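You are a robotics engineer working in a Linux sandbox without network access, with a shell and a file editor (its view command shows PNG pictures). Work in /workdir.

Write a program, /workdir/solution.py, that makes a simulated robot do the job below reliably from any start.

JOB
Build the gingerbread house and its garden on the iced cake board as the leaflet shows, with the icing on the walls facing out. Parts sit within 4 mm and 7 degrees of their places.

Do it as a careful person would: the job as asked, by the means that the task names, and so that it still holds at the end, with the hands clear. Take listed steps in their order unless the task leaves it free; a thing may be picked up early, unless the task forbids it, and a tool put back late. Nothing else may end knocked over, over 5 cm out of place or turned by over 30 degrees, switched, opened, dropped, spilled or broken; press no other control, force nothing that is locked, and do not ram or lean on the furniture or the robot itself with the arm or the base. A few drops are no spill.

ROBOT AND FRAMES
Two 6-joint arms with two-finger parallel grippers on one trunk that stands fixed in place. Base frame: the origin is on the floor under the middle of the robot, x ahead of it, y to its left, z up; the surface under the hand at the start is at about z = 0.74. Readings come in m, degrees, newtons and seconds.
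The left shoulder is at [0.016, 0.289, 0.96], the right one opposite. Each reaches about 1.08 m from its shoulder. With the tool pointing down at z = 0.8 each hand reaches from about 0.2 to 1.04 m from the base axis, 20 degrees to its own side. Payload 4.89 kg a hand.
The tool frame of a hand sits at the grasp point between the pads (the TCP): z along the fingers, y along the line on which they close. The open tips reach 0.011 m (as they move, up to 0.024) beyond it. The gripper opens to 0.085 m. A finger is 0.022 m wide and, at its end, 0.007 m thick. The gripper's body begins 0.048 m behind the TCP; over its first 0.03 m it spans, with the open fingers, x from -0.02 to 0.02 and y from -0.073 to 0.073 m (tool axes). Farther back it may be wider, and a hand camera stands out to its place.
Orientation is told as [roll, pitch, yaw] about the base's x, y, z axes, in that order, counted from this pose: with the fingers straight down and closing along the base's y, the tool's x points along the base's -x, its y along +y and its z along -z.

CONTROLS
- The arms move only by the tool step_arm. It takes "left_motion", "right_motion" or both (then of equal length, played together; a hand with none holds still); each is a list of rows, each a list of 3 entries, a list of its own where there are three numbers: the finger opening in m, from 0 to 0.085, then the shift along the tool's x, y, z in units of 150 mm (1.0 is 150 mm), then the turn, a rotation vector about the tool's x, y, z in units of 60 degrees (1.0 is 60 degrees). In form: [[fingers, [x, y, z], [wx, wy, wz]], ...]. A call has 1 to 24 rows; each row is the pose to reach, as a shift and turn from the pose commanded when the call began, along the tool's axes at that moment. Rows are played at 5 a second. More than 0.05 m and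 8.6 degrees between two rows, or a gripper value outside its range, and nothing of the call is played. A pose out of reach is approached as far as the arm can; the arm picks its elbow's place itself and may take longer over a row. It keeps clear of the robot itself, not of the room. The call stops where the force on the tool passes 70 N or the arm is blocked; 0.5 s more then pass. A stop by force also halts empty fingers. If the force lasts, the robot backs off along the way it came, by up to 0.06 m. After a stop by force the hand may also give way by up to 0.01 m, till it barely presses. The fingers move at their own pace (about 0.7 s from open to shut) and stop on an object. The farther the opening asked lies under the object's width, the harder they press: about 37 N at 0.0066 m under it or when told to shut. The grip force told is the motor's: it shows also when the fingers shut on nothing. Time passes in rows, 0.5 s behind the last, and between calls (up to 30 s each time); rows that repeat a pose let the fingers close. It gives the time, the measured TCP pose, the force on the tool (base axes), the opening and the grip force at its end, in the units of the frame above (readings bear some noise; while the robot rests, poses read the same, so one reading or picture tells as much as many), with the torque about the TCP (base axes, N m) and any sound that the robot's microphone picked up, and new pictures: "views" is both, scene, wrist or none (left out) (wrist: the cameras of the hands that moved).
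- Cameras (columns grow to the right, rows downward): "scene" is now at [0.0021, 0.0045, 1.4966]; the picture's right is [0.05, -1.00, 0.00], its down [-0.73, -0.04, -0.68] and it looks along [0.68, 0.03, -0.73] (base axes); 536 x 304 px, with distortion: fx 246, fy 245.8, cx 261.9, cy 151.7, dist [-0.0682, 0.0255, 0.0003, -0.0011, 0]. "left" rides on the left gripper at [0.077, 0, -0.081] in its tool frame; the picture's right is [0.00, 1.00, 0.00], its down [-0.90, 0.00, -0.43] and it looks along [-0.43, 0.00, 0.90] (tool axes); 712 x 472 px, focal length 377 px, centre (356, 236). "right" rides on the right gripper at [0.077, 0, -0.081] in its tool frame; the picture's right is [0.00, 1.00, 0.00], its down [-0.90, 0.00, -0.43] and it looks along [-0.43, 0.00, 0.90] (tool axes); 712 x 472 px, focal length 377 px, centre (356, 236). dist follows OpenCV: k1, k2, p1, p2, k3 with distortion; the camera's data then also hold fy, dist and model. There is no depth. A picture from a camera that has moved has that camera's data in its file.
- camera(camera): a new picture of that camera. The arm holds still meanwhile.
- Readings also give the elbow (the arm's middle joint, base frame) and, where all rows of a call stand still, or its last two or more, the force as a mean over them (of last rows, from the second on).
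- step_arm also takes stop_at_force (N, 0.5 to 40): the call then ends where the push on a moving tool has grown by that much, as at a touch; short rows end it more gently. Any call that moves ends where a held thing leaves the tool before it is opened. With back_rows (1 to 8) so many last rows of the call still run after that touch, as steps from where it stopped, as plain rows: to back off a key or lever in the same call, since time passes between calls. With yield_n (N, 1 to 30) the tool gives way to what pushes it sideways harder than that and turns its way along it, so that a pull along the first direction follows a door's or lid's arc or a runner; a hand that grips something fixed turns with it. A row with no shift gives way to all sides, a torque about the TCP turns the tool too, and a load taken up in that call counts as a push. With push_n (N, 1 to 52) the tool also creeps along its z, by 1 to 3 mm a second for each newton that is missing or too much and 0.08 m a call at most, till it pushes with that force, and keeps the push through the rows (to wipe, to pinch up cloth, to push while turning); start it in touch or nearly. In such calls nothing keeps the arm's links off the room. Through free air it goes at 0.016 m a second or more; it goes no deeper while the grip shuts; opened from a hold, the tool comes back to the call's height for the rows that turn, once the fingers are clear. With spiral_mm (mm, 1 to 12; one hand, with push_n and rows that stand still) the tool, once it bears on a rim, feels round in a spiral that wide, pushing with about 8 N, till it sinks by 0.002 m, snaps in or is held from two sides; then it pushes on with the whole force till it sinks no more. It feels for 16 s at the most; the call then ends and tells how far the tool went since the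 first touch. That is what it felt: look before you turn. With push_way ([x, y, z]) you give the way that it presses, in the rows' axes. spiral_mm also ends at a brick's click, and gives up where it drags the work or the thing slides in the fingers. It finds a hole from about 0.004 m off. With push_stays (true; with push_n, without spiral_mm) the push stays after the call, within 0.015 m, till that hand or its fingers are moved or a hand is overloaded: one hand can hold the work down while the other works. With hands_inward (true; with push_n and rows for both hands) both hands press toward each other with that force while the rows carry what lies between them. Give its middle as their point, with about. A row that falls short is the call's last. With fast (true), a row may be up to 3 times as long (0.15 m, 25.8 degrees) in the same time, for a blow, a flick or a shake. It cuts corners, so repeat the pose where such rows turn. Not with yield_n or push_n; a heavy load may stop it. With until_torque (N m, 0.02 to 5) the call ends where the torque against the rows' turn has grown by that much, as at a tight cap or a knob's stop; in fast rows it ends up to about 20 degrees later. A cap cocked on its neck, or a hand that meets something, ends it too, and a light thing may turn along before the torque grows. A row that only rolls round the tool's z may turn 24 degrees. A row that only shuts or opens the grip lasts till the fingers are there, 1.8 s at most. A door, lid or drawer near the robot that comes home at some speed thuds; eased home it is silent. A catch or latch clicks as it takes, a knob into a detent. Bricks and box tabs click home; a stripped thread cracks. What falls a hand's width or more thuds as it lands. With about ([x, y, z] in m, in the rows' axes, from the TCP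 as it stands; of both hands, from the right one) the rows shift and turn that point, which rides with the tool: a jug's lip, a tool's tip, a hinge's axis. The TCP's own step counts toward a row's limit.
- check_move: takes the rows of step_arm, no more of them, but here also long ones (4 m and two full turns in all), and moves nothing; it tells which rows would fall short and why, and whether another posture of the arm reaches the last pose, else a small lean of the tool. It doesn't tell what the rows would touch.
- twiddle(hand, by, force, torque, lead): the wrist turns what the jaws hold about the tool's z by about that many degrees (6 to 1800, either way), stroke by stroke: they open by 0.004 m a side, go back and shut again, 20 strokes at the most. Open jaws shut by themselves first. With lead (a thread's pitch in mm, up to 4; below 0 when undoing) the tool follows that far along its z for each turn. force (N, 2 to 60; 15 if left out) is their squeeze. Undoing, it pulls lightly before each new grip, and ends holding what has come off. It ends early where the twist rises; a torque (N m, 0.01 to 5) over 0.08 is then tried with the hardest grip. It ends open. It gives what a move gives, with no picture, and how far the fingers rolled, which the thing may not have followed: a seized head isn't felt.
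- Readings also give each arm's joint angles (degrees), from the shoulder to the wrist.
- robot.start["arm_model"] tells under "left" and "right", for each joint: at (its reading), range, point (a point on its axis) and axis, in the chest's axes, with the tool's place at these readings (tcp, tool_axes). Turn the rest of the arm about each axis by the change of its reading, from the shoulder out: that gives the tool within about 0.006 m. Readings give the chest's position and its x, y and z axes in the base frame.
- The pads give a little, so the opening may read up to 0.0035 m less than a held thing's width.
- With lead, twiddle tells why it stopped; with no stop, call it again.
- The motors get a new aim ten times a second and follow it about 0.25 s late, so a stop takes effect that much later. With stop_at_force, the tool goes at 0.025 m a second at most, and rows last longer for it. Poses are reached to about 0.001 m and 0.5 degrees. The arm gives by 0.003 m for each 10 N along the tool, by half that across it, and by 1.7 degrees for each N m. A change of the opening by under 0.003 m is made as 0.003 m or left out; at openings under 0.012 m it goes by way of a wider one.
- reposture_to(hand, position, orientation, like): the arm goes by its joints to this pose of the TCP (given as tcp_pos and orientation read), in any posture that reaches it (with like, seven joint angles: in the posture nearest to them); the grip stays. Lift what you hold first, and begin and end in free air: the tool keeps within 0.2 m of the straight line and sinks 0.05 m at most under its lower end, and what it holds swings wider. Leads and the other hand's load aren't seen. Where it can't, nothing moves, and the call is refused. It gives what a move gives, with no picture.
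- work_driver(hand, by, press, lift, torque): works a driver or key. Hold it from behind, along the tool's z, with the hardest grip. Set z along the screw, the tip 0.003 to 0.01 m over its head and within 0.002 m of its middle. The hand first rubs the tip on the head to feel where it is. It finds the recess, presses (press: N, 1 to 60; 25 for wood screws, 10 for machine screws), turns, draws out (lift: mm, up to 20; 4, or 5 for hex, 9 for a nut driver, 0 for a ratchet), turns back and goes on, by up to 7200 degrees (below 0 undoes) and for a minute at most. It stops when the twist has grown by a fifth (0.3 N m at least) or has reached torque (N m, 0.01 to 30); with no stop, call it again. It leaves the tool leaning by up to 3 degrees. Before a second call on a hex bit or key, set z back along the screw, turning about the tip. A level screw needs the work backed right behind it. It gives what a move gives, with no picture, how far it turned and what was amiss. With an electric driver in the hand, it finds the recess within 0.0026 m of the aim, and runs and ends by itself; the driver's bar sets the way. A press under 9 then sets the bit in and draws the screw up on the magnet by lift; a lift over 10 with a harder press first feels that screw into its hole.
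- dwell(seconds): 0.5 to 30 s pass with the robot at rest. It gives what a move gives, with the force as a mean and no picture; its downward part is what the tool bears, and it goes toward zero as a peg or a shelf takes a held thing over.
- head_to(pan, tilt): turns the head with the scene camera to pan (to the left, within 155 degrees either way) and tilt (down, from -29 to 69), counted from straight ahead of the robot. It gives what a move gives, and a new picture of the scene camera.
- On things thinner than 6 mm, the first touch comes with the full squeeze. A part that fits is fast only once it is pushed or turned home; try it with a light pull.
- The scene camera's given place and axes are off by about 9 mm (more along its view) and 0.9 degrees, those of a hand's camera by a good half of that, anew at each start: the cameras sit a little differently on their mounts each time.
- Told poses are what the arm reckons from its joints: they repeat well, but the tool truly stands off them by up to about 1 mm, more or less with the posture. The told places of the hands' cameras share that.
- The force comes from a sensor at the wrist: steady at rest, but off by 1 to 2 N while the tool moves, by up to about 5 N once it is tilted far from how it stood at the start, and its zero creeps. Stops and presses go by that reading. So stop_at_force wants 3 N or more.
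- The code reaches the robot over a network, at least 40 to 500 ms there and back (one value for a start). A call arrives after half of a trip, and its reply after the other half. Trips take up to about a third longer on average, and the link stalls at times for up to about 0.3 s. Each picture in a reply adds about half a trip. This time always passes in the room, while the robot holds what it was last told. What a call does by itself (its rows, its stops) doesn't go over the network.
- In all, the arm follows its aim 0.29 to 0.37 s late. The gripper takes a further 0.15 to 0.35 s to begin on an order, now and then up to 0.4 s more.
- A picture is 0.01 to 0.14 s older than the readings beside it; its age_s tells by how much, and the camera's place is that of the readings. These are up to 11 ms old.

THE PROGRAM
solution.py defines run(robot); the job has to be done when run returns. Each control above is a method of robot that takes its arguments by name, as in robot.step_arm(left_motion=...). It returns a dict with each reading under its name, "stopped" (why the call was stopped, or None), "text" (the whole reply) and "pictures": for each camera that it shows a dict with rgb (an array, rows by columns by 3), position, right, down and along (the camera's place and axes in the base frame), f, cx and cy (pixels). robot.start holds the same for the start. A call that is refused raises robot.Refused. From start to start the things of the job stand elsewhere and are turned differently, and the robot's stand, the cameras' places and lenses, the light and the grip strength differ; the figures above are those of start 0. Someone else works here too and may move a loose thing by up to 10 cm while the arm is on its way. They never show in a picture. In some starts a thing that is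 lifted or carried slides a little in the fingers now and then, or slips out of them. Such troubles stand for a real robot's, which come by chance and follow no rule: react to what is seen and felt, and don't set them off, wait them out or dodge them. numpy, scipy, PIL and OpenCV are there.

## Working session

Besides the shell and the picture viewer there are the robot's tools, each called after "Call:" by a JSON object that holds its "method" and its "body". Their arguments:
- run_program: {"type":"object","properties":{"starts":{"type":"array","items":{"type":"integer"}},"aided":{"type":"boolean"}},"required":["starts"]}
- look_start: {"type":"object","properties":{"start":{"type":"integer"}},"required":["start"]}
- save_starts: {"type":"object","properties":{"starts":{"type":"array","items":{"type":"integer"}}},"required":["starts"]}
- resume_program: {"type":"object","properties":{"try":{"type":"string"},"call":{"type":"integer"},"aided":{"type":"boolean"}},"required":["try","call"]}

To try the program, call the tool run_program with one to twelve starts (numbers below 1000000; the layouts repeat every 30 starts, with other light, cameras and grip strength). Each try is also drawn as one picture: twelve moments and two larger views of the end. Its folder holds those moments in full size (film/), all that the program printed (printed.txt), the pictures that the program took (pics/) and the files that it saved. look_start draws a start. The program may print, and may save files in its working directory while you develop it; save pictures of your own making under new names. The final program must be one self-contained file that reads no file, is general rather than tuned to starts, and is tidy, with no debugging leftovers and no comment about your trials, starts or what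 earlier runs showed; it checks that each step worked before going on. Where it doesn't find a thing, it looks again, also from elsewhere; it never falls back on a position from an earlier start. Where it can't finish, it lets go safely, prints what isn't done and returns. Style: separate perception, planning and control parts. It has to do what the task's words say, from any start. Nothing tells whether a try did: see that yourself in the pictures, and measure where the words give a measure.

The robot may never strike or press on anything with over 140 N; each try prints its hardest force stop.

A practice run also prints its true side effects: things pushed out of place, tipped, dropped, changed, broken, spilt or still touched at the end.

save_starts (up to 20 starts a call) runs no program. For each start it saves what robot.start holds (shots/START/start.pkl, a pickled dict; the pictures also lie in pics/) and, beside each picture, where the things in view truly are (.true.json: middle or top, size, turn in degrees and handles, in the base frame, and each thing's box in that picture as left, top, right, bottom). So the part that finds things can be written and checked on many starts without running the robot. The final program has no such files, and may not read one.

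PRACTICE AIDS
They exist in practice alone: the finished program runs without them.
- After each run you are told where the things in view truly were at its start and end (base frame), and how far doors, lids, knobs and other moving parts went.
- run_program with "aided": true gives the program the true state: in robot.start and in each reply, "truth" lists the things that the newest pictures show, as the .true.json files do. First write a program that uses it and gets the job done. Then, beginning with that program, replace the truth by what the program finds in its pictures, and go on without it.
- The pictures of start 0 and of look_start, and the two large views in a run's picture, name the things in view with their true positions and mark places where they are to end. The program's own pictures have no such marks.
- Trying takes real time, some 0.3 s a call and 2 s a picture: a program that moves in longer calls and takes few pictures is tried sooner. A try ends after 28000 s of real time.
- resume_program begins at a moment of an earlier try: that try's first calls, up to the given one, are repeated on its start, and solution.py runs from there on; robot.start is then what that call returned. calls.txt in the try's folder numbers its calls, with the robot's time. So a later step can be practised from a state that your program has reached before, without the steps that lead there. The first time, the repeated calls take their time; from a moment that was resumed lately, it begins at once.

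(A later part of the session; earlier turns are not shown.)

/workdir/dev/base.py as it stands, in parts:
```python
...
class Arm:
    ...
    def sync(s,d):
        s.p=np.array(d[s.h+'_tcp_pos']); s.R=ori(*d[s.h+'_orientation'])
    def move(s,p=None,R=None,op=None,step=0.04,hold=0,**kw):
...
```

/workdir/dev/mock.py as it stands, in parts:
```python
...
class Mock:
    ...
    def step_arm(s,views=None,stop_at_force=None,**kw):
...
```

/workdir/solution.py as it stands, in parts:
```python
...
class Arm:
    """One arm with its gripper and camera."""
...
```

Call:
{"method": "run_program", "body": {"starts": [0], "aided": true}}

```text
start 0: the program ran to its end; ended at 552 s after 240 calls; force stops 0; side effects: house gumdrop red broken; house chimney broken; house tree foot is still touched; picture: runs/010_start0/film.png
truly, at the start (base frame, m): iced cake board middle [0.659, 0.027, 0.752], turned -173.0 degrees; side wall middle [0.634, 0.385, 0.781], turned -93.0 degrees; side wall middle [0.684, 0.382, 0.781], turned -93.0 degrees; door gable middle [0.743, 0.379, 0.799], turned -93.0 degrees; window gable middle [0.803, 0.376, 0.799], turned -93.0 degrees; roof panel middle [0.561, 0.389, 0.761], turned -93.0 degrees; roof panel middle [0.59, -0.28, 0.761], turned -90.0 degrees; chocolate ridge bar middle [0.652, 0.259, 0.763], turned -93.0 degrees; gumdrop middle [0.695, -0.33, 0.777], turned -90.0 degrees; gumdrop middle [0.695, -0.18, 0.777], turned -90.0 degrees; gumdrop middle [0.695, -0.28, 0.777], turned -90.0 degrees; wafer chimney middle [0.695, -0.23, 0.785], turned -90.0 degrees; swirl lollipop middle [0.696, -0.38, 0.794], turned -90.0 degrees; low tree half middle [0.76, -0.195, 0.78], turned -90.0 degrees; tall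 tree half middle [0.81, -0.195, 0.789], turned -90.0 degrees; low tree half middle [0.76, -0.28, 0.78], turned -90.0 degrees
truly, at the end (base frame, m): iced cake board middle [0.659, 0.027, 0.752], turned -173.0 degrees; side wall middle [0.706, 0.004, 0.779], turned 96.0 degrees; side wall middle [0.617, -0.006, 0.779], turned -84.0 degrees; door gable middle [0.656, 0.044, 0.797], turned -174.0 degrees; window gable middle [0.666, -0.045, 0.797], turned -174.0 degrees; roof panel middle [0.712, 0.005, 0.825], turned 96.0 degrees; roof panel middle [0.61, -0.007, 0.825], turned -84.0 degrees; chocolate ridge bar middle [0.661, -0.001, 0.846], turned -174.0 degrees; gumdrop middle [0.695, -0.33, 0.777], turned -90.0 degrees; gumdrop middle [0.659, 0.014, 0.863], turned -85.0 degrees; gumdrop middle [0.695, -0.28, 0.777], turned -90.0 degrees; wafer chimney middle [-8.205, 12.247, -59.977], turned -89.0 degrees; swirl lollipop middle [0.696, -0.38, 0.794], turned -90.0 degrees; low tree half middle [0.76, -0.195, 0.82], turned -90.0 degrees; tall tree half middle [0.81, -0.195, 0.789], turned -90.0 degrees; low tree half middle [0.76, -0.28, 0.78], turned -90.0 degrees
6 21.2 6.0
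[177 420s c52]    rel [-1.8  0.7 24.9  0.5  0.9 -0.8] slid [-0.9 -0.8 -0.8 -0.3 -0.9  0.9] agr 0.63 0.54 cov 0.90 board 0.94 0.96 off 0.7 0.5
[183 431s c54]    rel [ 0.  -0.4 -1.5 -1.4 -0.1 -0.2] slid [-1.5 -1.1  0.7 -1.4 -0.3  1. ] agr 0.46 0.65 cov 0.91 board 0.95 0.93 off 0.8 0.4
[186 438s c55]    rel [ 0.8 -1.3  0.1 -0.1 -0.1 -0.2] slid [1.7 0.2] agr 0.85 0.85 cov 0.95 board 0.95 0.94 off 0.7 0.4
[186 438s c56] PLAN 7 chimney right lean 0 at [-0. -0. 44.] rolls 55 46 cost 3.9
[192 451s c56]    pick agr 0.74 cov 0.91 err [-0.1 -0.3  0.3 -0.2 -0.2 -0.1]
[193 454s c56]    !  crash [0.3, -0.7, -0.1] [0.3, 0.3, -0.7]
Trouble: the fingers got no hold of the chimney.
[197 461s c59] PLAN 8 green gumdrop right lean 14 at [-0.  -3.4 28.4] rolls 96 78 cost 7.0
[203 474s c59]    pick agr 0.92 cov 0.88 err [ 0.4 -0.1  0.   0.   0.3  0.3]
[204 477s c59]    ! stopped in row 2 (right hand): the held thing left the tool; the commanded pose is now the None [-0.2, -0.4, -0.6] [0.1, 0.1, 1.1]
Trouble: the right arm didn't get through: stopped in row 2 (right hand): the held thing left the tool; the commanded pose is now the measured one.
[204 477s c63] PLAN 9 yellow gumdrop right lean 14 at [-0.  -3.4 28.4] rolls 87 75 cost 7.0
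[211 491s c63]    pick agr 0.68 cov 0.74 err [ 0.1 -0.   0.2  0.2  0.  -0.3]
[212 493s c63]    fingers 14.8 16.4 3.7
[215 499s c64]    rel [ 1.5  0.6 21.9  2.1 -0.2  0. ] slid [-0.2  0.  -0.4 -0.  -1.7  0. ] agr 0.65 0.70 cov 0.84 board 0.87 0.96 off 0.6 0.5
[221 509s c65]    rel [ 0.8 -0.4  0.1 -0.1  0.1  0. ] slid [ 0.1 -0.  -0.6 -0.  -1.7  0. ] agr 0.84 0.77 cov 0.90 board 0.85 0.94 off 0.5 0.5
[224 514s c66]    rel [-0.3 -0.7  0.2 -0.5  1.4  0. ] slid [1.3 1.5] agr 0.91 0.84 cov 0.94 board 0.89 0.94 off 0.6 0.6
[224 514s c68] PLAN 10 red gumdrop right lean 14 at [-0.  -3.4 28.4] rolls 100 73 cost 7.5
[231 529s c68]    pick agr 0.87 cov 0.8 err [-0.1 -0.3 -0.2  0.1 -0.2  0.1]
[232 532s c68]    ! stopped in row 2 (right hand): the held thing left the tool; the commanded pose is now the None [-0.1, -1.4, 0.0] [0.4, 0.7, 0.9]
Trouble: the right arm didn't get through: stopped in row 2 (right hand): the held thing left the tool; the commanded pose is now the measured one.
[232 532s c69] PLAN 11 low tree half right lean 0 at [-0.  0. 66.] rolls 82 -15 cost 7.9
[237 542s c70]    pick agr 0.91 cov 0.99 err [ 0.1  0.2 -0.4  0.1 -0.1  0. ]
[238 544s c70]    fingers 6.3 6.8 3.8
Trouble: the right arm has no free way.
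[240 552s c74] END built 8
```

```bash
cd /workdir; cat runs/010_start0/printed.txt | cut -c1-200 | head -120; ls runs/010_start0
```

```text
[5 14s c3] calib left [ 0.4  6.  -9.6  0.  -0.   0.1] board [ 658.1   26.6  747.8    0.    -0.  -173.3] 0.91
[13 38s c4] calib right [ 1.6 -1.1  7.  -0.3 -0.3  0.2] board [ 657.6   26.1  747.8   -0.    -0.  -173.1] 0.93
[17 50s c14] search 4 roof p:0.97 ridge :0.88
[17 50s c15] search 4 roof p:0.97 tall t:0.78 tall t:0.80 low tr:0.74 low tr:0.70 lollip:0.87 chimne:0.71 green :0.76 yellow:0.65 red gu:0.75
[25 85s c20] search 4 roof p:0.96 ridge :0.89 window:0.61
[25 85s c21] search 4 roof p:0.96 tall t:0.81 tall t:0.73 low tr:0.76 low tr:0.70 lollip:0.78 chimne:0.64 green :0.75 yellow:0.67 red gu:0.74
[35 120s c26] search 4 roof p:0.95 ridge :0.92 window:1.10 door g:0.91 side w:1.02 side w:0.92
[35 120s c26] search 4 roof p:0.95 tall t:0.75 tall t:0.75 low tr:0.66 low tr:0.67 lollip:0.84 chimne:0.68 green :0.79 yellow:0.64 red gu:0.78 fence:0.60 fence:0.60
    roof panel [ 588.9 -280.2  761. ] [ -0.5   0.3 -90.1]
    roof panel [560.4 388.8 760.3] [ -0.3   0.1 -93. ]
    ridge bar [651.6 258.6 762.4] [-0.1  0.2 -3. ]
    tall tree half [ 809.  -280.4  788.8] [ 0.1  0.2 89.7]
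    tall tree half [ 809.  -195.3  788.7] [ 0.   0.2 89.5]
    low tree half [ 759.  -195.3  779.8] [-0.3 -0.  89.7]
    low tree half [ 759.  -280.4  779.8] [-0.4 -0.4 89.7]
    lollipop [ 695.4 -380.3  793.8] [ 0.9  0.6 90. ]
    chimney [ 693.8 -230.1  786.5] [-0.7 -1.8  0.5]
    green gumdrop [ 694.  -280.2  777.6] [ 0.4 -1.2  0.1]
    yellow gumdrop [ 694.1 -180.2  777.4] [-0.1 -0.8  0.8]
    red gumdrop [ 694.  -330.3  777.6] [-0.1 -1.3 -0.3]
    window gable [803.5 375.9 798. ] [-0.   0.1 87. ]
    door gable [742.9 379.1 798.2] [ -0.1  -0.  -93.1]
    side wall [633.4 384.8 780.2] [  0.1  -0.3 -93.1]
    side wall [683.4 382.2 780.1] [  0.1  -0.3 -93.1]
    fence [ 759.1 -365.4  767.5] [-1.1 -1.2 90.1]
    fence [ 809.  -365.5  767.6] [-1.  -0.8 90. ]
[35 120s c31] PLAN 0 side wall left lean 0 at [ 0. -0. 67.] rolls 77 -61 cost 5.0
[42 143s c32]    pick agr 0.97 cov 1.0 err [-0.4  0.4 -0.1  0.   0.   0.1]
[43 145s c32]    fingers 6.3 6.8 0.6
[45 148s c32]    fingers 6.3 6.8 2.0
[49 161s c32]    rel [-0.6 -0.6 22.  -0.3  0.2 -0. ] slid [ 0.4  0.  -0.3 -0.3  0.3  0. ] agr 0.91 0.97 cov 0.92 board 0.90 0.95 off 0.7 0.6
[55 170s c33]    rel [ 0.4 -0.7 -0.7 -0.2  0.1  0. ] slid [ 0.5 -0.2  0.  -0.7  0.3  0. ] agr 0.93 0.95 cov 0.94 board 0.89 0.95 off 0.6 0.6
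[58 174s c33]    rel [ 0.4 -1.  -0.8 -0.5 -0.   0. ] slid [1.1 0.5] agr 0.89 0.96 cov 0.97 board 0.90 0.96 off 0.6 0.6
[58 174s c33] PLAN 1 side wall left lean 14 at [ 3.4  0.  68.9] rolls -97 -52 cost 6.8
[65 187s c33]    pick agr 0.98 cov 1.0 err [-0.3  0.7  0.1  0.4  0.3  0. ]
[66 189s c33]    fingers 6.3 6.8 3.9
[69 196s c34]    rel [ 0.4 -1.5 22.2 -0.3  0.3 -0.2] slid [-0.9  0.1  0.3 -0.  -0.2 -0. ] agr 0.91 0.96 cov 0.91 board 0.91 0.89 off 1.0 0.9
[75 206s c34]    rel [-0.5 -0.  -0.5  0.1  0.1 -0.1] slid [-0.8 -0.   0.6 -0.1 -0.3  0.1] agr 0.90 0.92 cov 0.91 board 0.92 0.89 off 0.8 0.8
[78 210s c35]    rel [-0.4  0.1 -0.7  0.1 -0.1 -0. ] slid [0.9 0.2] agr 0.95 0.91 cov 0.97 board 0.91 0.90 off 0.8 0.8
[78 210s c35] PLAN 2 window gable left lean 0 at [-0.  0. 94.] rolls 80 34 cost 5.5
[84 226s c35]    pick agr 0.91 cov 1.0 err [-0.1  0.3 -0.1 -0.   0.1 -0.1]
[85 228s c35]    fingers 6.3 7.2 0.1
[87 231s c36]    fingers 6.3 6.8 2.6
[90 239s c36]    rel [ 1.1 -0.3 73.8  0.1 -0.3  0.2] slid [ 0.6  0.2 -0.5  0.1 -0.2  0. ] agr 0.94 0.92 cov 0.96 board 0.88 0.89 off 0.4 0.5
[97 254s c37]    rel [0.  0.3 0.5 0.5 0.1 0.2] slid [ 0.  -0.1 -0.5 -0.6  0.   0.1] agr 0.95 0.95 cov 0.97 board 0.92 0.95 off 0.6 0.6
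[100 259s c37]    rel [0.  0.3 0.5 0.  0.1 0.2] slid [0.9 0.1] agr 0.93 0.92 cov 0.99 board 0.89 0.94 off 0.4 0.5
[100 259s c37] PLAN 3 door gable left lean 0 at [ 0. -0. 94.] rolls 79 28 cost 4.4
[105 270s c38]    pick agr 0.93 cov 1.0 err [ 0.  -0.   0.5  0.2 -0.  -0. ]
[106 272s c38]    fingers 6.3 6.8 3.7
[109 280s c39]    rel [-0.2  0.3 74.6 -0.  -0.1 -0.1] slid [-0.5  0.1 -1.  -0.1 -0.   0. ] agr 0.94 0.88 cov 0.99 board 0.86 0.89 off 0.3 0.4
[116 295s c39]    rel [-0.   0.5  0.6  0.8 -0.1 -0.3] slid [-0.5  0.3 -1.   0.7  0.2  0.1] agr 0.95 0.95 cov 0.98 board 0.90 0.90 off 0.3 0.4
[119 300s c40]    rel [ 0.4  0.2  0.5 -0.1 -0.1 -0.2] slid [0.4 0.2] agr 0.96 0.93 cov 0.97 board 0.84 0.90 off 0.4 0.4
[119 300s c40] PLAN 4 ridge bar left lean 0 at [-0.  0. 31.] rolls 0 -59 cost 5.0
[126 315s c41]    pick agr 0.89 cov 0.99 err [-0.7  0.  -0.2  0.1  0.1  0. ]
[127 317s c41]    fingers 13.6 16.0 10.6
[131 326s c41]    rel [-2.  -1.5 25.2  0.1 -0.1 -0. ] slid [ 2.4  0.1  0.1 -0.1 -0.2  0. ] agr 0.80 0.85 cov 0.92 board 0.83 0.93 off 0.6 0.4
[136 334s c42]    rel [ 0.  -0.2 -0.6 -0.2  0.1 -0. ] slid [ 2.5  0.1  0.2 -0.  -0.3  0. ] agr 0.72 0.78 cov 0.92 board 0.83 0.94 off 0.7 0.4
[139 339s c43]    rel [-0.2 -0.1 -0.7  0.4  0.  -0.1] slid [1.1 0.4] agr 0.85 0.77 cov 0.94 board 0.83 0.94 off 0.6 0.4
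[139 339s c44] PLAN 5 roof panel left lean 14 at [ 2.9  1.7 33.9] rolls 112 -40 cost 7.7
[145 356s c44]    pick agr 0.9 cov 0.95 err [-0.2  0.   0.2  0.1  0.3  0. ]
[146 358s c44]    fingers 19.6 21.2 5.1
[151 374s c46]    rel [-2.7 -1.1 22.5  1.5 -0.2  1.2] slid [-2.   0.7  0.7  0.9  0.4 -1.3] agr 0.59 0.56 cov 0.97 board 0.90 0.89 off 0.8 0.7
[155 381s c46]    ! stopped in row 5 (left hand): the force on the tool changed by as much as was asked; the c None [0.9, 0.1, 0.2] [-1.8, -4.4, -0.7]
[157 381s c47]    rel [ 0.2 -0.1 11.9  1.2  0.1 -0.3] slid [-2.4  1.   0.3  2.   0.8 -1.2] agr 0.63 0.81 cov 0.96 board 0.88 0.89 off 0.9 0.6
[159 384s c48]    rel [ 0.7  0.2 19.4 -0.  -0.3 -0. ] slid [-1.6  1.4  0.2  1.9  0.8 -1.2] agr 0.57 0.62 cov 0.97 board 0.87 0.89 off 1.0 0.6
[163 392s c49]    rel [-1.6 -1.4 -2.2 -1.6  1.2 -1.7] slid [-1.   1.2  2.3  1.3 -0.9  1. ] agr 0.61 0.00 cov 0.98 board 0.83 0.81 off 1.0 0.9
[166 397s c49]    rel [-0.6 -1.7 -1.1  0.4 -0.4 -0. ] slid [2.3 0.6] agr 0.76 0.00 cov 0.98 board 0.88 0.85 off 1.4 1.1
[166 397s c50] PLAN 6 roof panel right lean 0 at [ 0. -0. 32.] rolls 59 40 cost 4.8
[173 412s c51]    pick agr 0.96 cov 0.99 err [ 0.1  0.2 -0.3 -0.2  0.   0.1]
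[174 414s c51]    fingers 19.6 21.2 6.0
[177 420s c52]    rel [-1.8  0.7 24.9  0.5  0.9 -0.8] slid [-0.9 -0.8 -0.8 -0.3 -0.9  0.9] agr 0.63 0.54 cov 0.90 board 0.94 0.96 off 0.7 0.5
[183 431s c54]    rel [ 0.  -0.4 -1.5 -1.4 -0.1 -0.2] slid [-1.5 -1.1  0.7 -1.4 -0.3  1. ] agr 0.46 0.65 cov 0.91 board 0.95 0.93 off 0.8 0.4
[186 438s c55]    rel [ 0.8 -1.3  0.1 -0.1 -0.1 -0.2] slid [1.7 0.2] agr 0.85 0.85 cov 0.95 board 0.95 0.94 off 0.7 0.4
[186 438s c56] PLAN 7 chimney right lean 0 at [-0. -0. 44.] rolls 55 46 cost 3.9
[192 451s c56]    pick agr 0.74 cov 0.91 err [-0.1 -0.3  0.3 -0.2 -0.2 -0.1]
[193 454s c56]    !  crash [0.3, -0.7, -0.1] [0.3, 0.3, -0.7]
Trouble: the fingers got no hold of the chimney.
[197 461s c59] PLAN 8 green gumdrop right lean 14 at [-0.  -3.4 28.4] rolls 96 78 cost 7.0
[203 474s c59]    pick agr 0.92 cov 0.88 err [ 0.4 -0.1  0.   0.   0.3  0.3]
[204 477s c59]    ! stopped in row 2 (right hand): the held thing left the tool; the commanded pose is now the None [-0.2, -0.4, -0.6] [0.1, 0.1, 1.1]
Trouble: the right arm didn't get through: stopped in row 2 (right hand): the held thing left the tool; the commanded pose is now the measured one.
[204 477s c63] PLAN 9 yellow gumdrop right lean 14 at [-0.  -3.4 28.4] rolls 87 75 cost 7.0
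[211 491s c63]    pick agr 0.68 cov 0.74 err [ 0.1 -0.   0.2  0.2  0.  -0.3]
[212 493s c63]    fingers 14.8 16.4 3.7
[215 499s c64]    rel [ 1.5  0.6 21.9  2.1 -0.2  0. ] slid [-0.2  0.  -0.4 -0.  -1.7  0. ] agr 0.65 0.70 cov 0.84 board 0.87 0.96 off 0.6 0.5
[221 509s c65]    rel [ 0.8 -0.4  0.1 -0.1  0.1  0. ] slid [ 0.1 -0.  -0.6 -0.  -1.7  0. ] agr 0.84 0.77 cov 0.90 board 0.85 0.94 off 0.5 0.5
[224 514s c66]    rel [-0.3 -0.7  0.2 -0.5  1.4  0. ] slid [1.3 1.5] agr 0.91 0.84 cov 0.94 board 0.89 0.94 off 0.6 0.6
[224 514s c68] PLAN 10 red gumdrop right lean 14 at [-0.  -3.4 28.4] rolls 100 73 cost 7.5
[231 529s c68]    pick agr 0.87 cov 0.8 err [-0.1 -0.3 -0.2  0.1 -0.2  0.1]
[232 532s c68]    ! stopped in row 2 (right hand): the held thing left the tool; the commanded pose is now the None [-0.1, -1.4, 0.0] [0.4, 0.7, 0.9]
Trouble: the right arm didn't get through: stopped in row 2 (right hand): the held thing left the tool; the commanded pose is now the measured one.
[232 532s c69] PLAN 11 low tree half right lean 0 at [-0.  0. 66.] rolls 82 -15 cost 7.9
[237 542s c70]    pick agr 0.91 cov 0.99 err [ 0.1  0.2 -0.4  0.1 -0.1  0. ]
[238 544s c70]    fingers 6.3 6.8 3.8
Trouble: the right arm has no free way.
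[240 552s c74] END built 8
calls.txt
film
film.png
pics
printed.txt
solution.py
```

View /workdir/runs/010_start0/film.png

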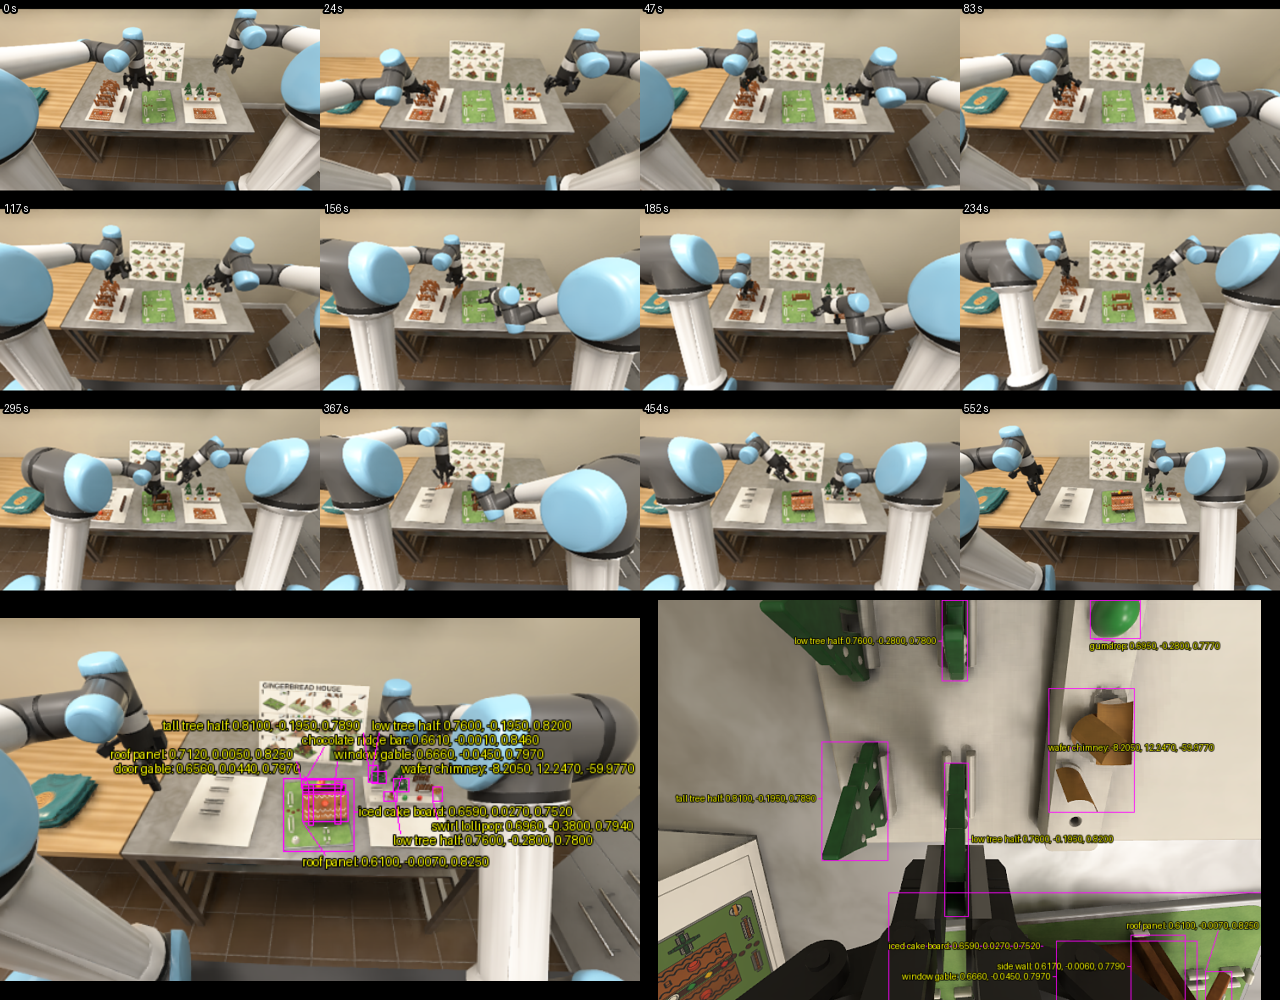

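```bash
cd /workdir; ls runs/00[4-9]*; grep -n -E "^ *(19[2-7]|20[3-4]|21[12]|23[12])[^0-9]" runs/010_start0/calls.txt | cut -c1-700; head -5 runs/010_start0/calls.txt | cut -c1-300; find / -name "replies.pkl" -o -name snaps.pkl 2>/dev/null | head; ls old; cat runs/009*/solution.py | head -120
```

```text
runs/004_start0:
calls.txt
film
film.png
leaf.pkl
leaf0.pkl
leaf1.pkl
leaf2.pkl
leaf3.pkl
leaf4.pkl
leaf5.pkl
pics
printed.txt
solution.py

runs/005_start0:
bL0.pkl
bL1.pkl
bL10.pkl
bL11.pkl
bL12.pkl
bL13.pkl
bL14.pkl
bL2.pkl
bL3.pkl
bL4.pkl
bL5.pkl
bL6.pkl
bL7.pkl
bL8.pkl
bL9.pkl
bR0.pkl
bR1.pkl
bR2.pkl
bR3.pkl
bR4.pkl
bR5.pkl
bR6.pkl
bR7.pkl
bR8.pkl
calls.txt
film
film.png
pics
printed.txt
rL0.pkl
rL1.pkl
rL2.pkl
rL3.pkl
rL4.pkl
rL5.pkl
rR0.pkl
rR1.pkl
rR2.pkl
rR3.pkl
rR4.pkl
rR5.pkl
solution.py

runs/006_start0:
calls.txt
chim0.pkl
chim1.pkl
chim_own.pkl
door0.pkl
door_own.pkl
fence0.pkl
fence_own.pkl
film
film.png
grip0.pkl
grip1.pkl
grip2.pkl
grip3.pkl
grip4.pkl
gum0.pkl
gum1.pkl
gum_own.pkl
lolli0.pkl
lolli1.pkl
lolli_own.pkl
low0.pkl
low_own.pkl
pics
printed.txt
ridge0.pkl
ridge_own.pkl
roof0.pkl
roof_own.pkl
solution.py
tall0.pkl
tall_own.pkl
wall0.pkl
wall_own.pkl
window0.pkl
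window_own.pkl

runs/007_start0:
calls.txt
chim0.pkl
chim1.pkl
chim_own.pkl
door0.pkl
door_own.pkl
fence0.pkl
fence1.pkl
fence_own.pkl
film
film.png
gum0.pkl
gum1.pkl
gum_own.pkl
pics
printed.txt
roof0.pkl
roof_own.pkl
solution.py
wall0.pkl
wall_own.pkl

runs/008_start0:
calls.txt
film
film.png
pics
printed.txt
solution.py

runs/009_start1:
calls.txt
film
film.png
leaf.pkl
pics
printed.txt
solution.py

runs/009_start2:
calls.txt
film
film.png
leaf.pkl
pics
printed.txt
solution.py

runs/009_start3:
calls.txt
film
film.png
leaf.pkl
pics
printed.txt
solution.py

runs/009_start4:
calls.txt
film
film.png
leaf.pkl
pics
printed.txt
solution.py
192:192 451.0 s step_arm
193:193 453.7 s step_arm
194:194 455.4 s step_arm
195:195 457.1 s step_arm
196:196 458.8 s step_arm
197:197 460.9 s step_arm
203:203 474.1 s step_arm
204:204 476.7 s step_arm
211:211 491.2 s step_arm
212:212 492.9 s step_arm
231:231 529.0 s step_arm
232:232 531.6 s step_arm
1 2.7 s step_arm
2 5.1 s step_arm
3 8.4 s step_arm
4 11.0 s step_arm
5 14.1 s step_arm
src0
import numpy as np, cv2, pickle
from scipy.spatial.transform import Rotation as Rot
R0=np.diag([-1.,1,-1])
def ori(r,p,y): return Rot.from_euler('xyz',[r,p,y],degrees=True).as_matrix()@R0
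CAM=np.array([0.077,0,-0.081])
class Arm:
    def __init__(s,robot,h):
        s.r=robot; s.h=h; s.sync(robot.start); s.open=0.085
    def sync(s,d):
        s.p=np.array(d[s.h+'_tcp_pos']); s.R=ori(*d[s.h+'_orientation'])
    def move(s,p=None,R=None,op=None,step=0.04,hold=0,**kw):
        p=s.p if p is None else np.array(p,float); R=s.R if R is None else R
        if op is not None: s.open=op
        w=Rot.from_matrix(s.R.T@R).as_rotvec(); d=p-s.p
        n=int(max(1,np.ceil(np.linalg.norm(d)/step),np.ceil(np.degrees(np.linalg.norm(w))/8)))
        if n>20:
            s.move(s.p+d/2,s.R@Rot.from_rotvec(w/2).as_matrix(),step=step)
            return s.move(p,R,step=step,hold=hold,**kw)
        rows=[[s.open,list(s.R.T@d*min(k,n)/n/0.15),list(np.degrees(w)*min(k,n)/n/60)] for k in range(1,n+1+hold)]
        o=s.r.step_arm(**{s.h+'_motion':rows},**kw)
        s.p,s.R=p,R
        if o['stopped']: print('STOP',o['stopped']); s.sync(o)
        elif np.linalg.norm(np.array(o[s.h+'_tcp_pos'])-p)>0.003: print('SHORT',p,o[s.h+'_tcp_pos'],o['text'][:300]); s.sync(o)
        return o
    def look(s,cam,R,name):
        o=s.move(np.array(cam)-R@CAM,R,hold=2,views='wrist')

        pickle.dump(o,open(name+'.pkl','wb'))
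        return o
ALONG=np.array([-0.4305,0,0.9026])
def view(A,target,dist,yaw,pitch,name,roll=0):
    R=ori(roll,pitch,yaw)
    return A.look(np.array(target)-R@ALONG*dist,R,name)
def run(robot):
    L=Arm(robot,'left'); R=Arm(robot,'right')
    T=robot.start['truth']
    def get(n,k=0):
        t=sorted([t for t in T if t['name']==n],key=lambda t:(round(t['centre'][0],2),-t['centre'][1]))[k]; return np.array(t['centre'][:2]+[0.]),t['yaw']
    def seq(a,b):
        o=robot.step_arm(left_motion=[[w/1000,[0,0,0],[0,0,0]] for w in a],right_motion=[[w/1000,[0,0,0],[0,0,0]] for w in b])
        L.open=a[-1]/1000; R.open=b[-1]/1000
        return f"{o['left_opening']*1000:.1f}/{o['left_gripper_force']}", f"{o['right_opening']*1000:.1f}/{o['right_gripper_force']}"+str(o.get('heard') or '')
    print('shut',seq([0,0],[0,0]))
    b,_=get('iced cake board'); w,_=get('window gable')
    L.open=0.085
    L.look([w[0]-0.16,b[1]+0.02,1.05],ori(0,-40,0),'leaf')
    low,ly=get('low tree half')
    def go(A,p,yaw,z,op):
        A.move(A.p*[1,1,0]+[0,0,max(0.92,A.p[2])]); A.move(p+[0,0,0.92],ori(0,0,yaw),op=op); A.move(p+[0,0,z],step=0.02)
    def trial(name,sets):
        for pa,a,pb,b,n in sets:
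            out=[]
            for k in range(n):
                out.append(seq([a,a],[b,b])); seq([pa],[pb])
            print(name[0],pa,a,' '.join(o[0] for o in out),'  ',name[1],pb,b,' '.join(o[1] for o in out))
    go(L,*get('door gable'),0.846,0.02); go(R,low+[0,-0.17,0],ly,0.795,0.02)
    trial(('door','fence'),[(20,6.5,20,6.5,4),(13,6.2,13,6.2,4),(20,6.2,20,6.2,4),(13,5.9,13,5.9,4),(20,5.9,20,5.9,4),(13,5.6,13,5.6,3)])
    go(L,*get('window gable'),0.846,0.02); go(R,*get('swirl lollipop'),0.836,0.02)
    trial(('window','lolli'),[(14,6.5,14,8,3),(14,6.2,14,7.6,3),(14,5.9,14,7.3,3),(14,5.6,14,7,3)])
    go(L,*get('side wall'),0.814,0.02); go(R,*get('wafer chimney'),0.816,0.032)
    trial(('wall','chim'),[(14,6.2,30,20,3),(14,5.9,30,19.6,3),(14,5.6,30,19.2,3)])
import numpy as np, cv2, pickle
from scipy.spatial.transform import Rotation as Rot
R0=np.diag([-1.,1,-1])
def ori(r,p,y): return Rot.from_euler('xyz',[r,p,y],degrees=True).as_matrix()@R0
CAM=np.array([0.077,0,-0.081])
class Arm:
    def __init__(s,robot,h):
        s.r=robot; s.h=h; s.sync(robot.start); s.open=0.085
    def sync(s,d):
        s.p=np.array(d[s.h+'_tcp_pos']); s.R=ori(*d[s.h+'_orientation'])
    def move(s,p=None,R=None,op=None,step=0.04,hold=0,**kw):
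        p=s.p if p is None else np.array(p,float); R=s.R if R is None else R
        if op is not None: s.open=op
        w=Rot.from_matrix(s.R.T@R).as_rotvec(); d=p-s.p
        n=int(max(1,np.ceil(np.linalg.norm(d)/step),np.ceil(np.degrees(np.linalg.norm(w))/8)))
        if n>20:
            s.move(s.p+d/2,s.R@Rot.from_rotvec(w/2).as_matrix(),step=step)
            return s.move(p,R,step=step,hold=hold,**kw)
        rows=[[s.open,list(s.R.T@d*min(k,n)/n/0.15),list(np.degrees(w)*min(k,n)/n/60)] for k in range(1,n+1+hold)]
        o=s.r.step_arm(**{s.h+'_motion':rows},**kw)
        s.p,s.R=p,R
        if o['stopped']: print('STOP',o['stopped']); s.sync(o)
        elif np.linalg.norm(np.array(o[s.h+'_tcp_pos'])-p)>0.003: print('SHORT',p,o[s.h+'_tcp_pos'],o['text'][:300]); s.sync(o)
        return o
    def look(s,cam,R,name):
        o=s.move(np.array(cam)-R@CAM,R,hold=2,views='wrist')

        pickle.dump(o,open(name+'.pkl','wb'))
        return o
ALONG=np.array([-0.4305,0,0.9026])
def view(A,target,dist,yaw,pitch,name,roll=0):
    R=ori(roll,pitch,yaw)
    return A.look(np.array(target)-R@ALONG*dist,R,name)
def run(robot):
    L=Arm(robot,'left'); R=Arm(robot,'right')
    T=robot.start['truth']
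    def get(n,k=0):
        t=sorted([t for t in T if t['name']==n],key=lambda t:(round(t['centre'][0],2),-t['centre'][1]))[k]; return np.array(t['centre'][:2]+[0.]),t['yaw']
    def seq(a,b):
        o=robot.step_arm(left_motion=[[w/1000,[0,0,0],[0,0,0]] for w in a],right_motion=[[w/1000,[0,0,0],[0,0,0]] for w in b])
        L.open=a[-1]/1000; R.open=b[-1]/1000
        return f"{o['left_opening']*1000:.1f}/{o['left_gripper_force']}", f"{o['right_opening']*1000:.1f}/{o['right_gripper_force']}"+str(o.get('heard') or '')
    print('shut',seq([0,0],[0,0]))
    b,_=get('iced cake board'); w,_=get('window gable')
    L.open=0.085
    L.look([w[0]-0.16,b[1]+0.02,1.05],ori(0,-40,0),'leaf')
    low,ly=get('low tree half')
    def go(A,p,yaw,z,op):
        A.move(A.p*[1,1,0]+[0,0,max(0.92,A.p[2])]); A.move(p+[0,0,0.92],ori(0,0,yaw),op=op); A.move(p+[0,0,z],step=0.02)
    def trial(name,sets):
        for pa,a,pb,b,n in sets:
            out=[]
            for k in range(n):
                out.append(seq([a,a],[b,b])); seq([pa],[pb])
            print(name[0],pa,a,' '.join(o[0] for o in out),'  ',name[1],pb,b,' '.join(o[1] for o in out))
    go(L,*get('door gable'),0.846,0.02); go(R,low+[0,-0.17,0],ly,0.795,0.02)
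    trial(('door','fence'),[(20,6.5,20,6.5,4),(13,6.2,13,6.2,4),(20,6.2,20,6.2,4),(13,5.9,13,5.9,4),(20,5.9,20,5.9,4),(13,5.6,13,5.6,3)])
    go(L,*get('window gable'),0.846,0.02); go(R,*get('swirl lollipop'),0.836,0.02)
    trial(('window','lolli'),[(14,6.5,14,8,3),(14,6.2,14,7.6,3),(14,5.9,14,7.3,3),(14,5.6,14,7,3)])
```

```bash
cd /workdir; ls runs/010_start0/pics | wc -l; du -sh runs/010_start0/pics; ls runs/010_start0/pics | tail -8; cat runs/008_start0/printed.txt | cut -c1-260; for i in 1 2 3 4; do cat runs/009_start$i/printed.txt | cut -c1-200; echo; done
```

```text
198
47M	runs/010_start0/pics
264_right.json
264_right.png
265_left.json
265_left.png
268_right.json
268_right.png
277_right.json
277_right.png
25 6 | 24.8/0.1 24.8/0.1 | 6.8/1.2 6.8/2.6 ; 6.8/2.7 6.8/4.0 ; 6.8/4.1 6.8/3.3
25 5.5 | 25.2/0.1 24.8/0.0 | 6.8/4.6 5.2/29.8 ; 6.8/5.2 6.0/0.0 ; 6.8/5.7 6.0/0.0
25 5 | 25.2/0.2 24.8/0.2 | 6.8/5.6 6.0/0.1 ; 6.8/5.4 6.0/0.0 ; 6.8/5.9 5.6/0.3
25 4 | 24.8/0.1 24.8/0.0 | 5.6/29.8 4.8/34.5 ; 5.2/34.1 4.8/35.0 ; 5.2/34.5 4.8/34.8
16 6 | 16.0/0.0 16.0/0.0 | 6.0/0.1 6.0/0.1 ; 6.0/0.0 6.0/0.0 ; 6.0/0.0 6.0/0.1
16 5.5 | 16.4/0.1 16.4/0.1 | 6.0/0.0 6.0/0.1 ; 6.4/0.0 6.4/0.0 ; 5.2/3.6 5.2/3.7
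16 5 | 16.0/0.2 16.0/0.1 | 6.0/0.0 6.0/0.1 ; 6.0/0.0 6.0/0.1 ; 5.2/5.5 5.2/6.0
16 4 | 16.0/0.0 16.0/0.1 | 5.2/34.1 4.8/34.8 ; 5.2/34.4 4.8/34.8 ; 5.2/34.1 4.8/35.1
12.5 6 | 12.7/0.1 12.7/0.1 | 6.0/0.0 6.0/0.1 ; 6.0/0.0 6.0/0.1 ; 6.0/0.1 6.0/0.0
12.5 5.5 | 12.0/0.0 12.0/0.1 | 6.0/0.1 6.0/0.1 ; 6.0/0.0 6.0/0.0 ; 6.4/0.1 6.4/0.0
12.5 5 | 12.7/0.1 12.7/0.1 | 5.2/3.6 5.2/4.3 ; 6.0/0.1 6.0/0.1 ; 6.0/0.1 6.0/0.0
12.5 4 | 12.7/0.1 12.7/0.0 | 5.2/34.1 4.8/35.1 ; 5.2/34.1 4.8/34.2 ; 5.2/34.5 4.8/35.1
10.5 6 | 10.8/0.0 10.8/0.2 | 6.0/0.1 6.0/0.1 ; 6.0/0.1 6.0/0.0 ; 6.0/0.1 6.0/0.1
10.5 5.5 | 10.0/0.1 10.0/0.0 | 6.0/0.1 6.0/0.1 ; 6.0/0.2 6.0/0.1 ; 6.4/0.1 5.2/1.7
10.5 5 | 10.8/0.0 10.8/0.0 | 5.2/3.6 6.0/0.1 ; 6.0/0.1 6.0/0.1 ; 6.0/0.1 6.0/0.1
10.5 4 | 10.8/0.1 10.8/0.0 | 5.2/34.5 4.8/34.3 ; 5.2/34.5 4.8/34.6 ; 5.2/34.1 4.8/34.2
9.5 6 | 8.8/0.0 9.2/0.1 | 6.0/0.0 5.6/0.1 ; 6.4/0.1 6.4/0.0 ; 6.0/0.1 6.8/0.0
9.5 5.5 | 8.8/0.0 10.0/0.0 | 6.4/0.1 5.2/1.7 ; 6.4/0.1 6.0/0.1 ; 6.0/0.0 5.2/2.2
9.5 5 | 10.0/0.0 10.0/0.2 | 5.6/0.1 5.2/4.6 ; 5.2/5.3 5.2/4.3 ; 5.2/5.0 5.2/5.4
9.5 4 | 10.0/0.1 10.0/0.1 | 5.2/34.3 4.8/34.9 ; 5.2/34.0 4.8/34.9 ; 5.2/33.9 4.8/35.1
shut ('0.0/26.1', '0.0/25.9')
door 20 6.5 6.8/3.8 6.8/3.0 6.8/2.8 6.8/3.1    fence 20 6.5 6.8/3.4 6.8/3.6 6.8/3.0 6.8/3.8
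door 13 6.2 6.8/3.1 6.8/3.0 6.8/2.9 6.8/3.3    fence 13 6.2 6.8/3.7 6.8/3.3 6.8/3.3 6.8/2.9
door 20 6.2 6.8/2.7 6.8/2.9 6.8/3.1 6.8/2.6    fence 20 6.2 6.8/3.1 6.8/3.6 6.8/2.8 6.8/3.2
door 13 5.9 6.8/3.6 6.8/2.4 6.8/3.2 6.8/3.1    fence 13 5.9 6.8/3.7 6.8/3.4 6.8/3.5 6.8/3.5
door 20 5.9 6.8/2.9 6.8/3.1 6.8/3.1 6.8/3.6    fence 20 5.9 6.8/3.4 6.8/3.6 6.8/3.2 6.8/3.7
door 13 5.6 6.5/26.1 5.9/27.5 5.9/27.6    fence 13 5.6 8.7/9.4crash 4.7/0.0 5.6/0.0
window 14 6.5 6.8/2.8 6.8/3.6 6.8/3.5    lolli 14 8 8.1/1.6 8.1/1.5 8.1/1.1
window 14 6.2 6.8/4.2 6.8/4.4 6.8/4.2    lolli 14 7.6 8.1/0.6 8.1/0.0 8.1/0.0
window 14 5.9 6.8/3.5 6.8/3.8 6.8/3.7    lolli 14 7.3 8.1/0.0 8.4/0.1 7.7/3.1
window 14 5.6 6.8/3.9 6.8/3.6 6.8/3.6    lolli 14 7 8.1/0.7 8.1/0.8 7.7/1.3
wall 14 6.2 6.8/3.9 6.8/4.6 7.1/0.1    chim 30 20 20.8/2.8 20.8/1.1 20.8/2.4
wall 14 5.9 5.6/25.2 6.5/0.8 6.5/0.1    chim 30 19.6 20.8/2.9 20.8/2.3 20.8/3.2
wall 14 5.6 5.9/3.6 6.5/0.8 6.5/0.1    chim 30 19.2 20.8/3.6 20.8/3.3 20.8/3.1

shut ('0.0/26.6', '0.0/18.2')
door 20 6.5 6.8/3.0 6.8/2.9 6.8/3.7 6.8/3.3    fence 20 6.5 6.8/3.6 6.8/3.4 6.8/3.7 6.8/3.6
door 13 6.2 6.8/3.5 6.8/3.0 6.8/3.3 6.8/3.0    fence 13 6.2 6.8/3.3 6.8/3.5 6.8/3.4 6.8/3.2
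door 20 6.2 6.8/3.6 6.8/3.4 6.8/3.4 6.8/3.3    fence 20 6.2 6.8/3.4 6.8/3.4 6.8/3.9 6.8/3.6
door 13 5.9 6.1/26.4 6.5/0.7 6.5/0.0 6.5/3.2    fence 13 5.9 6.8/3.6 6.8/3.5 6.8/3.1 6.8/3.2
door 20 5.9 6.5/0.2 6.5/3.7 6.5/0.2 6.5/4.0    fence 20 5.9 6.8/3.6 6.8/3.5 6.8/3.6 6.8/3.6
door 13 5.6 6.5/0.0 6.5/4.1 6.5/0.0    fence 13 5.6 9.7/17.5crash 5.8/0.2 5.0/0.0
window 14 6.5 7.2/0.1 6.8/1.8 6.8/3.2    lolli 14 8 8.6/0.0 7.9/1.6 7.9/1.4
window 14 6.2 6.8/3.6 6.8/3.5 6.8/3.9    lolli 14 7.6 7.9/0.3 8.3/0.1 7.6/3.9
window 14 5.9 6.8/4.0 6.8/3.8 6.8/4.0    lolli 14 7.3 7.9/2.1 7.9/0.8 7.9/0.5
window 14 5.6 6.8/4.0 6.8/4.1 6.8/4.0    lolli 14 7 7.6/4.5 7.9/2.3 7.9/1.2
wall 14 6.2 6.8/3.1 7.2/0.0 6.8/0.7    chim 30 20 20.9/1.9 20.9/0.4 20.9/2.5
wall 14 5.9 6.8/3.0 6.8/4.4 6.8/4.7    chim 30 19.6 20.9/2.9 20.9/2.9 20.9/3.2
wall 14 5.6 6.8/4.8 6.8/4.5 6.8/4.7    chim 30 19.2 20.9/2.3 20.9/3.4 20.9/3.0

shut ('0.0/32.0', '0.0/34.8')
door 20 6.5 7.2/0.7 6.8/2.9 6.8/4.4 6.8/4.6    fence 20 6.5 6.8/3.8 6.8/4.2 6.8/3.8 6.8/4.4
door 13 6.2 6.8/5.1 6.8/4.9 6.8/5.2 6.8/4.6    fence 13 6.2 6.8/4.2 6.8/4.4 6.8/4.2 6.8/4.2
door 20 6.2 6.8/5.3 6.8/5.0 6.8/4.6 6.8/5.2    fence 20 6.2 6.8/4.2 6.8/4.2 6.8/4.0 6.8/4.4
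door 13 5.9 6.8/5.9 6.8/5.0 6.8/5.5 6.8/5.4    fence 13 5.9 6.8/4.5 6.8/4.1 6.8/4.8 6.8/4.2
door 20 5.9 6.8/5.2 6.8/5.1 6.8/5.5 6.8/5.4    fence 20 5.9 6.8/3.8 6.8/3.9 6.8/4.4 6.8/4.7
door 13 5.6 6.8/5.2 6.8/5.6 6.8/5.9    fence 13 5.6 13.6/43.0crash 6.4/0.3 4.8/0.0
window 14 6.5 7.2/0.0 7.2/0.2 6.8/2.7    lolli 14 8 8.0/1.5 8.0/0.6 8.0/0.2
window 14 6.2 6.8/4.2 6.8/4.8 6.8/5.7    lolli 14 7.6 8.0/0.0 8.0/0.1 8.0/0.0
window 14 5.9 6.8/5.6 6.8/5.6 6.8/5.2    lolli 14 7.3 7.6/4.1 8.0/2.5 8.0/1.5
window 14 5.6 6.8/5.8 6.8/5.1 6.8/5.2    lolli 14 7 8.0/0.8 8.0/0.8 6.8/24.7
wall 14 6.2 6.8/4.4 7.2/0.5 6.8/2.5    chim 30 20 20.8/1.2 20.8/0.7 20.8/3.0
wall 14 5.9 6.8/4.4 6.8/5.6 5.6/33.0    chim 30 19.6 20.8/4.0 20.8/3.9 20.8/3.9
wall 14 5.6 6.0/0.6 6.4/0.1 6.4/0.0    chim 30 19.2 20.8/4.4 20.8/4.0 20.8/3.8

shut ('0.0/33.5', '0.0/34.8')
door 20 6.5 7.2/0.1 6.7/2.7 6.7/4.2 6.7/3.6    fence 20 6.5 6.7/3.5 6.7/3.9 6.7/4.4 6.7/4.4
door 13 6.2 6.7/4.3 6.7/4.1 6.7/4.4 6.7/4.1    fence 13 6.2 6.7/4.3 6.7/4.1 6.7/4.7 6.7/4.5
door 20 6.2 6.7/4.0 6.7/4.5 6.7/4.3 6.7/4.3    fence 20 6.2 6.7/4.8 6.7/3.7 6.7/4.0 6.7/4.0
door 13 5.9 5.3/33.2 6.0/0.1 6.0/0.0 6.0/0.0    fence 13 5.9 7.7/26.7crash 6.7/0.0 5.5/0.0 5.5/0.1
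door 20 5.9 6.0/0.0 6.0/0.0 6.5/0.0 6.7/0.1    fence 20 5.9 4.8/0.0 6.0/0.0 6.0/0.1 6.0/0.1
door 13 5.6 5.5/1.7 6.0/0.0 6.0/0.0    fence 13 5.6 6.5/0.0 4.8/0.0 5.5/0.0
window 14 6.5 6.7/3.1 6.7/4.1 6.7/4.8    lolli 14 8 7.9/1.2 7.9/1.4 7.9/0.5
window 14 6.2 6.7/5.1 6.7/5.6 6.7/5.1    lolli 14 7.6 7.9/0.3 7.9/0.1 7.9/0.1
window 14 5.9 6.7/5.6 6.7/5.6 6.7/5.7    lolli 14 7.3 7.7/4.8 7.7/3.6 7.9/1.4
window 14 5.6 6.7/5.5 6.7/4.7 6.7/5.1    lolli 14 7 7.9/1.2 7.9/0.9 7.2/25.6
wall 14 6.2 6.7/4.5 7.2/0.5 6.7/2.7    chim 30 20 20.9/1.6 20.9/0.6 20.9/2.8
wall 14 5.9 6.7/4.6 6.7/5.6 5.5/33.1    chim 30 19.6 20.9/3.3 20.9/3.5 20.9/3.9
wall 14 5.6 6.0/0.4 6.5/0.1 6.5/0.1    chim 30 19.2 20.9/4.5 20.9/4.0 20.9/4.5
```

```bash
cd /workdir; head -30 runs/009_start1/solution.py > dev/gbase.py; cat >> dev/gbase.py <<'E'
class G:
    def __init__(s,robot):
        s.r=robot; s.L=Arm(robot,'left'); s.R=Arm(robot,'right'); s.T=robot.start['truth']
    def get(s,n,k=0):
        t=sorted([t for t in s.T if t['name']==n],key=lambda t:-t['centre'][1])[k]; return np.array(t['centre'][:2]+[0.]),(t['yaw']+90)%180-90
    def go(s,A,p,yaw,z,op):
        A.move(A.p*[1,1,0]+[0,0,max(0.92,A.p[2])]); A.move(p+[0,0,0.92],ori(0,0,yaw),op=op); A.move(p+[0,0,z],step=0.02)
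        A.sync(A.move()); A.move(p+[0,0,z])
    def seq(s,a,b):
        n=max(len(a),len(b)); a=a+a[-1:]*(n-len(a)); b=b+b[-1:]*(n-len(b))
        o=s.r.step_arm(left_motion=[[w/1000,[0,0,0],[0,0,0]] for w in a],right_motion=[[w/1000,[0,0,0],[0,0,0]] for w in b])
        s.L.open=a[-1]/1000; s.R.open=b[-1]/1000; st=o['stopped'] or ''
        return [f"{o[h+'_opening']*1000:.1f}/{o[h+'_gripper_force']}"+'S'*(h+' hand' in st)+str(o.get('heard') or '') for h in('left','right')]
    def trial(s,name,sets):
        P=[[],[]]
        for pa,a,pb,b,n in sets:
            out=[]
            for k in range(n):
                s.seq([pa],[pb]); out.append(s.seq(list(np.atleast_1d(a)),list(np.atleast_1d(b))))
            P[0].append(f'{name[0]} {pa} {np.round(a,2)} '+' '.join(o[0] for o in out)); P[1].append(f'{name[1]} {pb} {np.round(b,2)} '+' '.join(o[1] for o in out))
        s.seq([pa+4],[pb+4])
        for x,y in zip(*P): print(x,'    ',y)
E
cp dev/gbase.py solution.py; cat >> solution.py <<'E'
def run(robot):
    g=G(robot); c,_=g.get('wafer chimney')
    g.go(g.L,g.get('chocolate ridge bar')[0],-3,0.781,0.03); g.go(g.R,c+[0,.05,0],0,0.7995,0.031)
    g.trial(('ridge','yellow'),[(30,15.7-.4*k,31,16.6-.3*k,3) for k in range(8)])
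    g.go(g.R,c+[0,-.05,0],0,0.7995,0.031)
    g.trial(('ridge','green'),[(19.5,15.7-.5*k,20.5,16.6-.3*k,3) for k in range(10)])
    g.go(g.L,g.get('roof panel')[0],0,0.782,0.036); g.go(g.R,c,0,0.817,0.035)
    g.trial(('knob','chim'),[(p+1,21.4-.4*k,p,20.6-.35*k,2) for k in range(7) for p in (24.5,30,35)])
E
head -32 dev/gbase.py | tail -6; python - <<'E'
import cv2,glob,numpy as np
f=sorted(glob.glob('/workdir/runs/010_start0/pics/*right.png')); print([x[-13:-10] for x in f])
ims=[cv2.imread(x)[60:400,150:560] for x in f[-8:]]
cv2.imwrite('/workdir/v/a.png',np.vstack([np.hstack(ims[:4]),np.hstack(ims[4:])]))
E
```

```text
        pickle.dump(o,open(name+'.pkl','wb'))
        return o
ALONG=np.array([-0.4305,0,0.9026])
class G:
    def __init__(s,robot):
['000', '014', '016', '017', '019', '020', '022', '023', '025', '032', '034', '035', '037', '047', '048', '049', '051', '069', '076', '079', '093', '099', '103', '117', '125', '128', '139', '147', '150', '163', '169', '172', '186', '192', '194', '199', '202', '205', '213', '220', '223', '227', '239', '247', '254', '260', '264', '268', '277']
```

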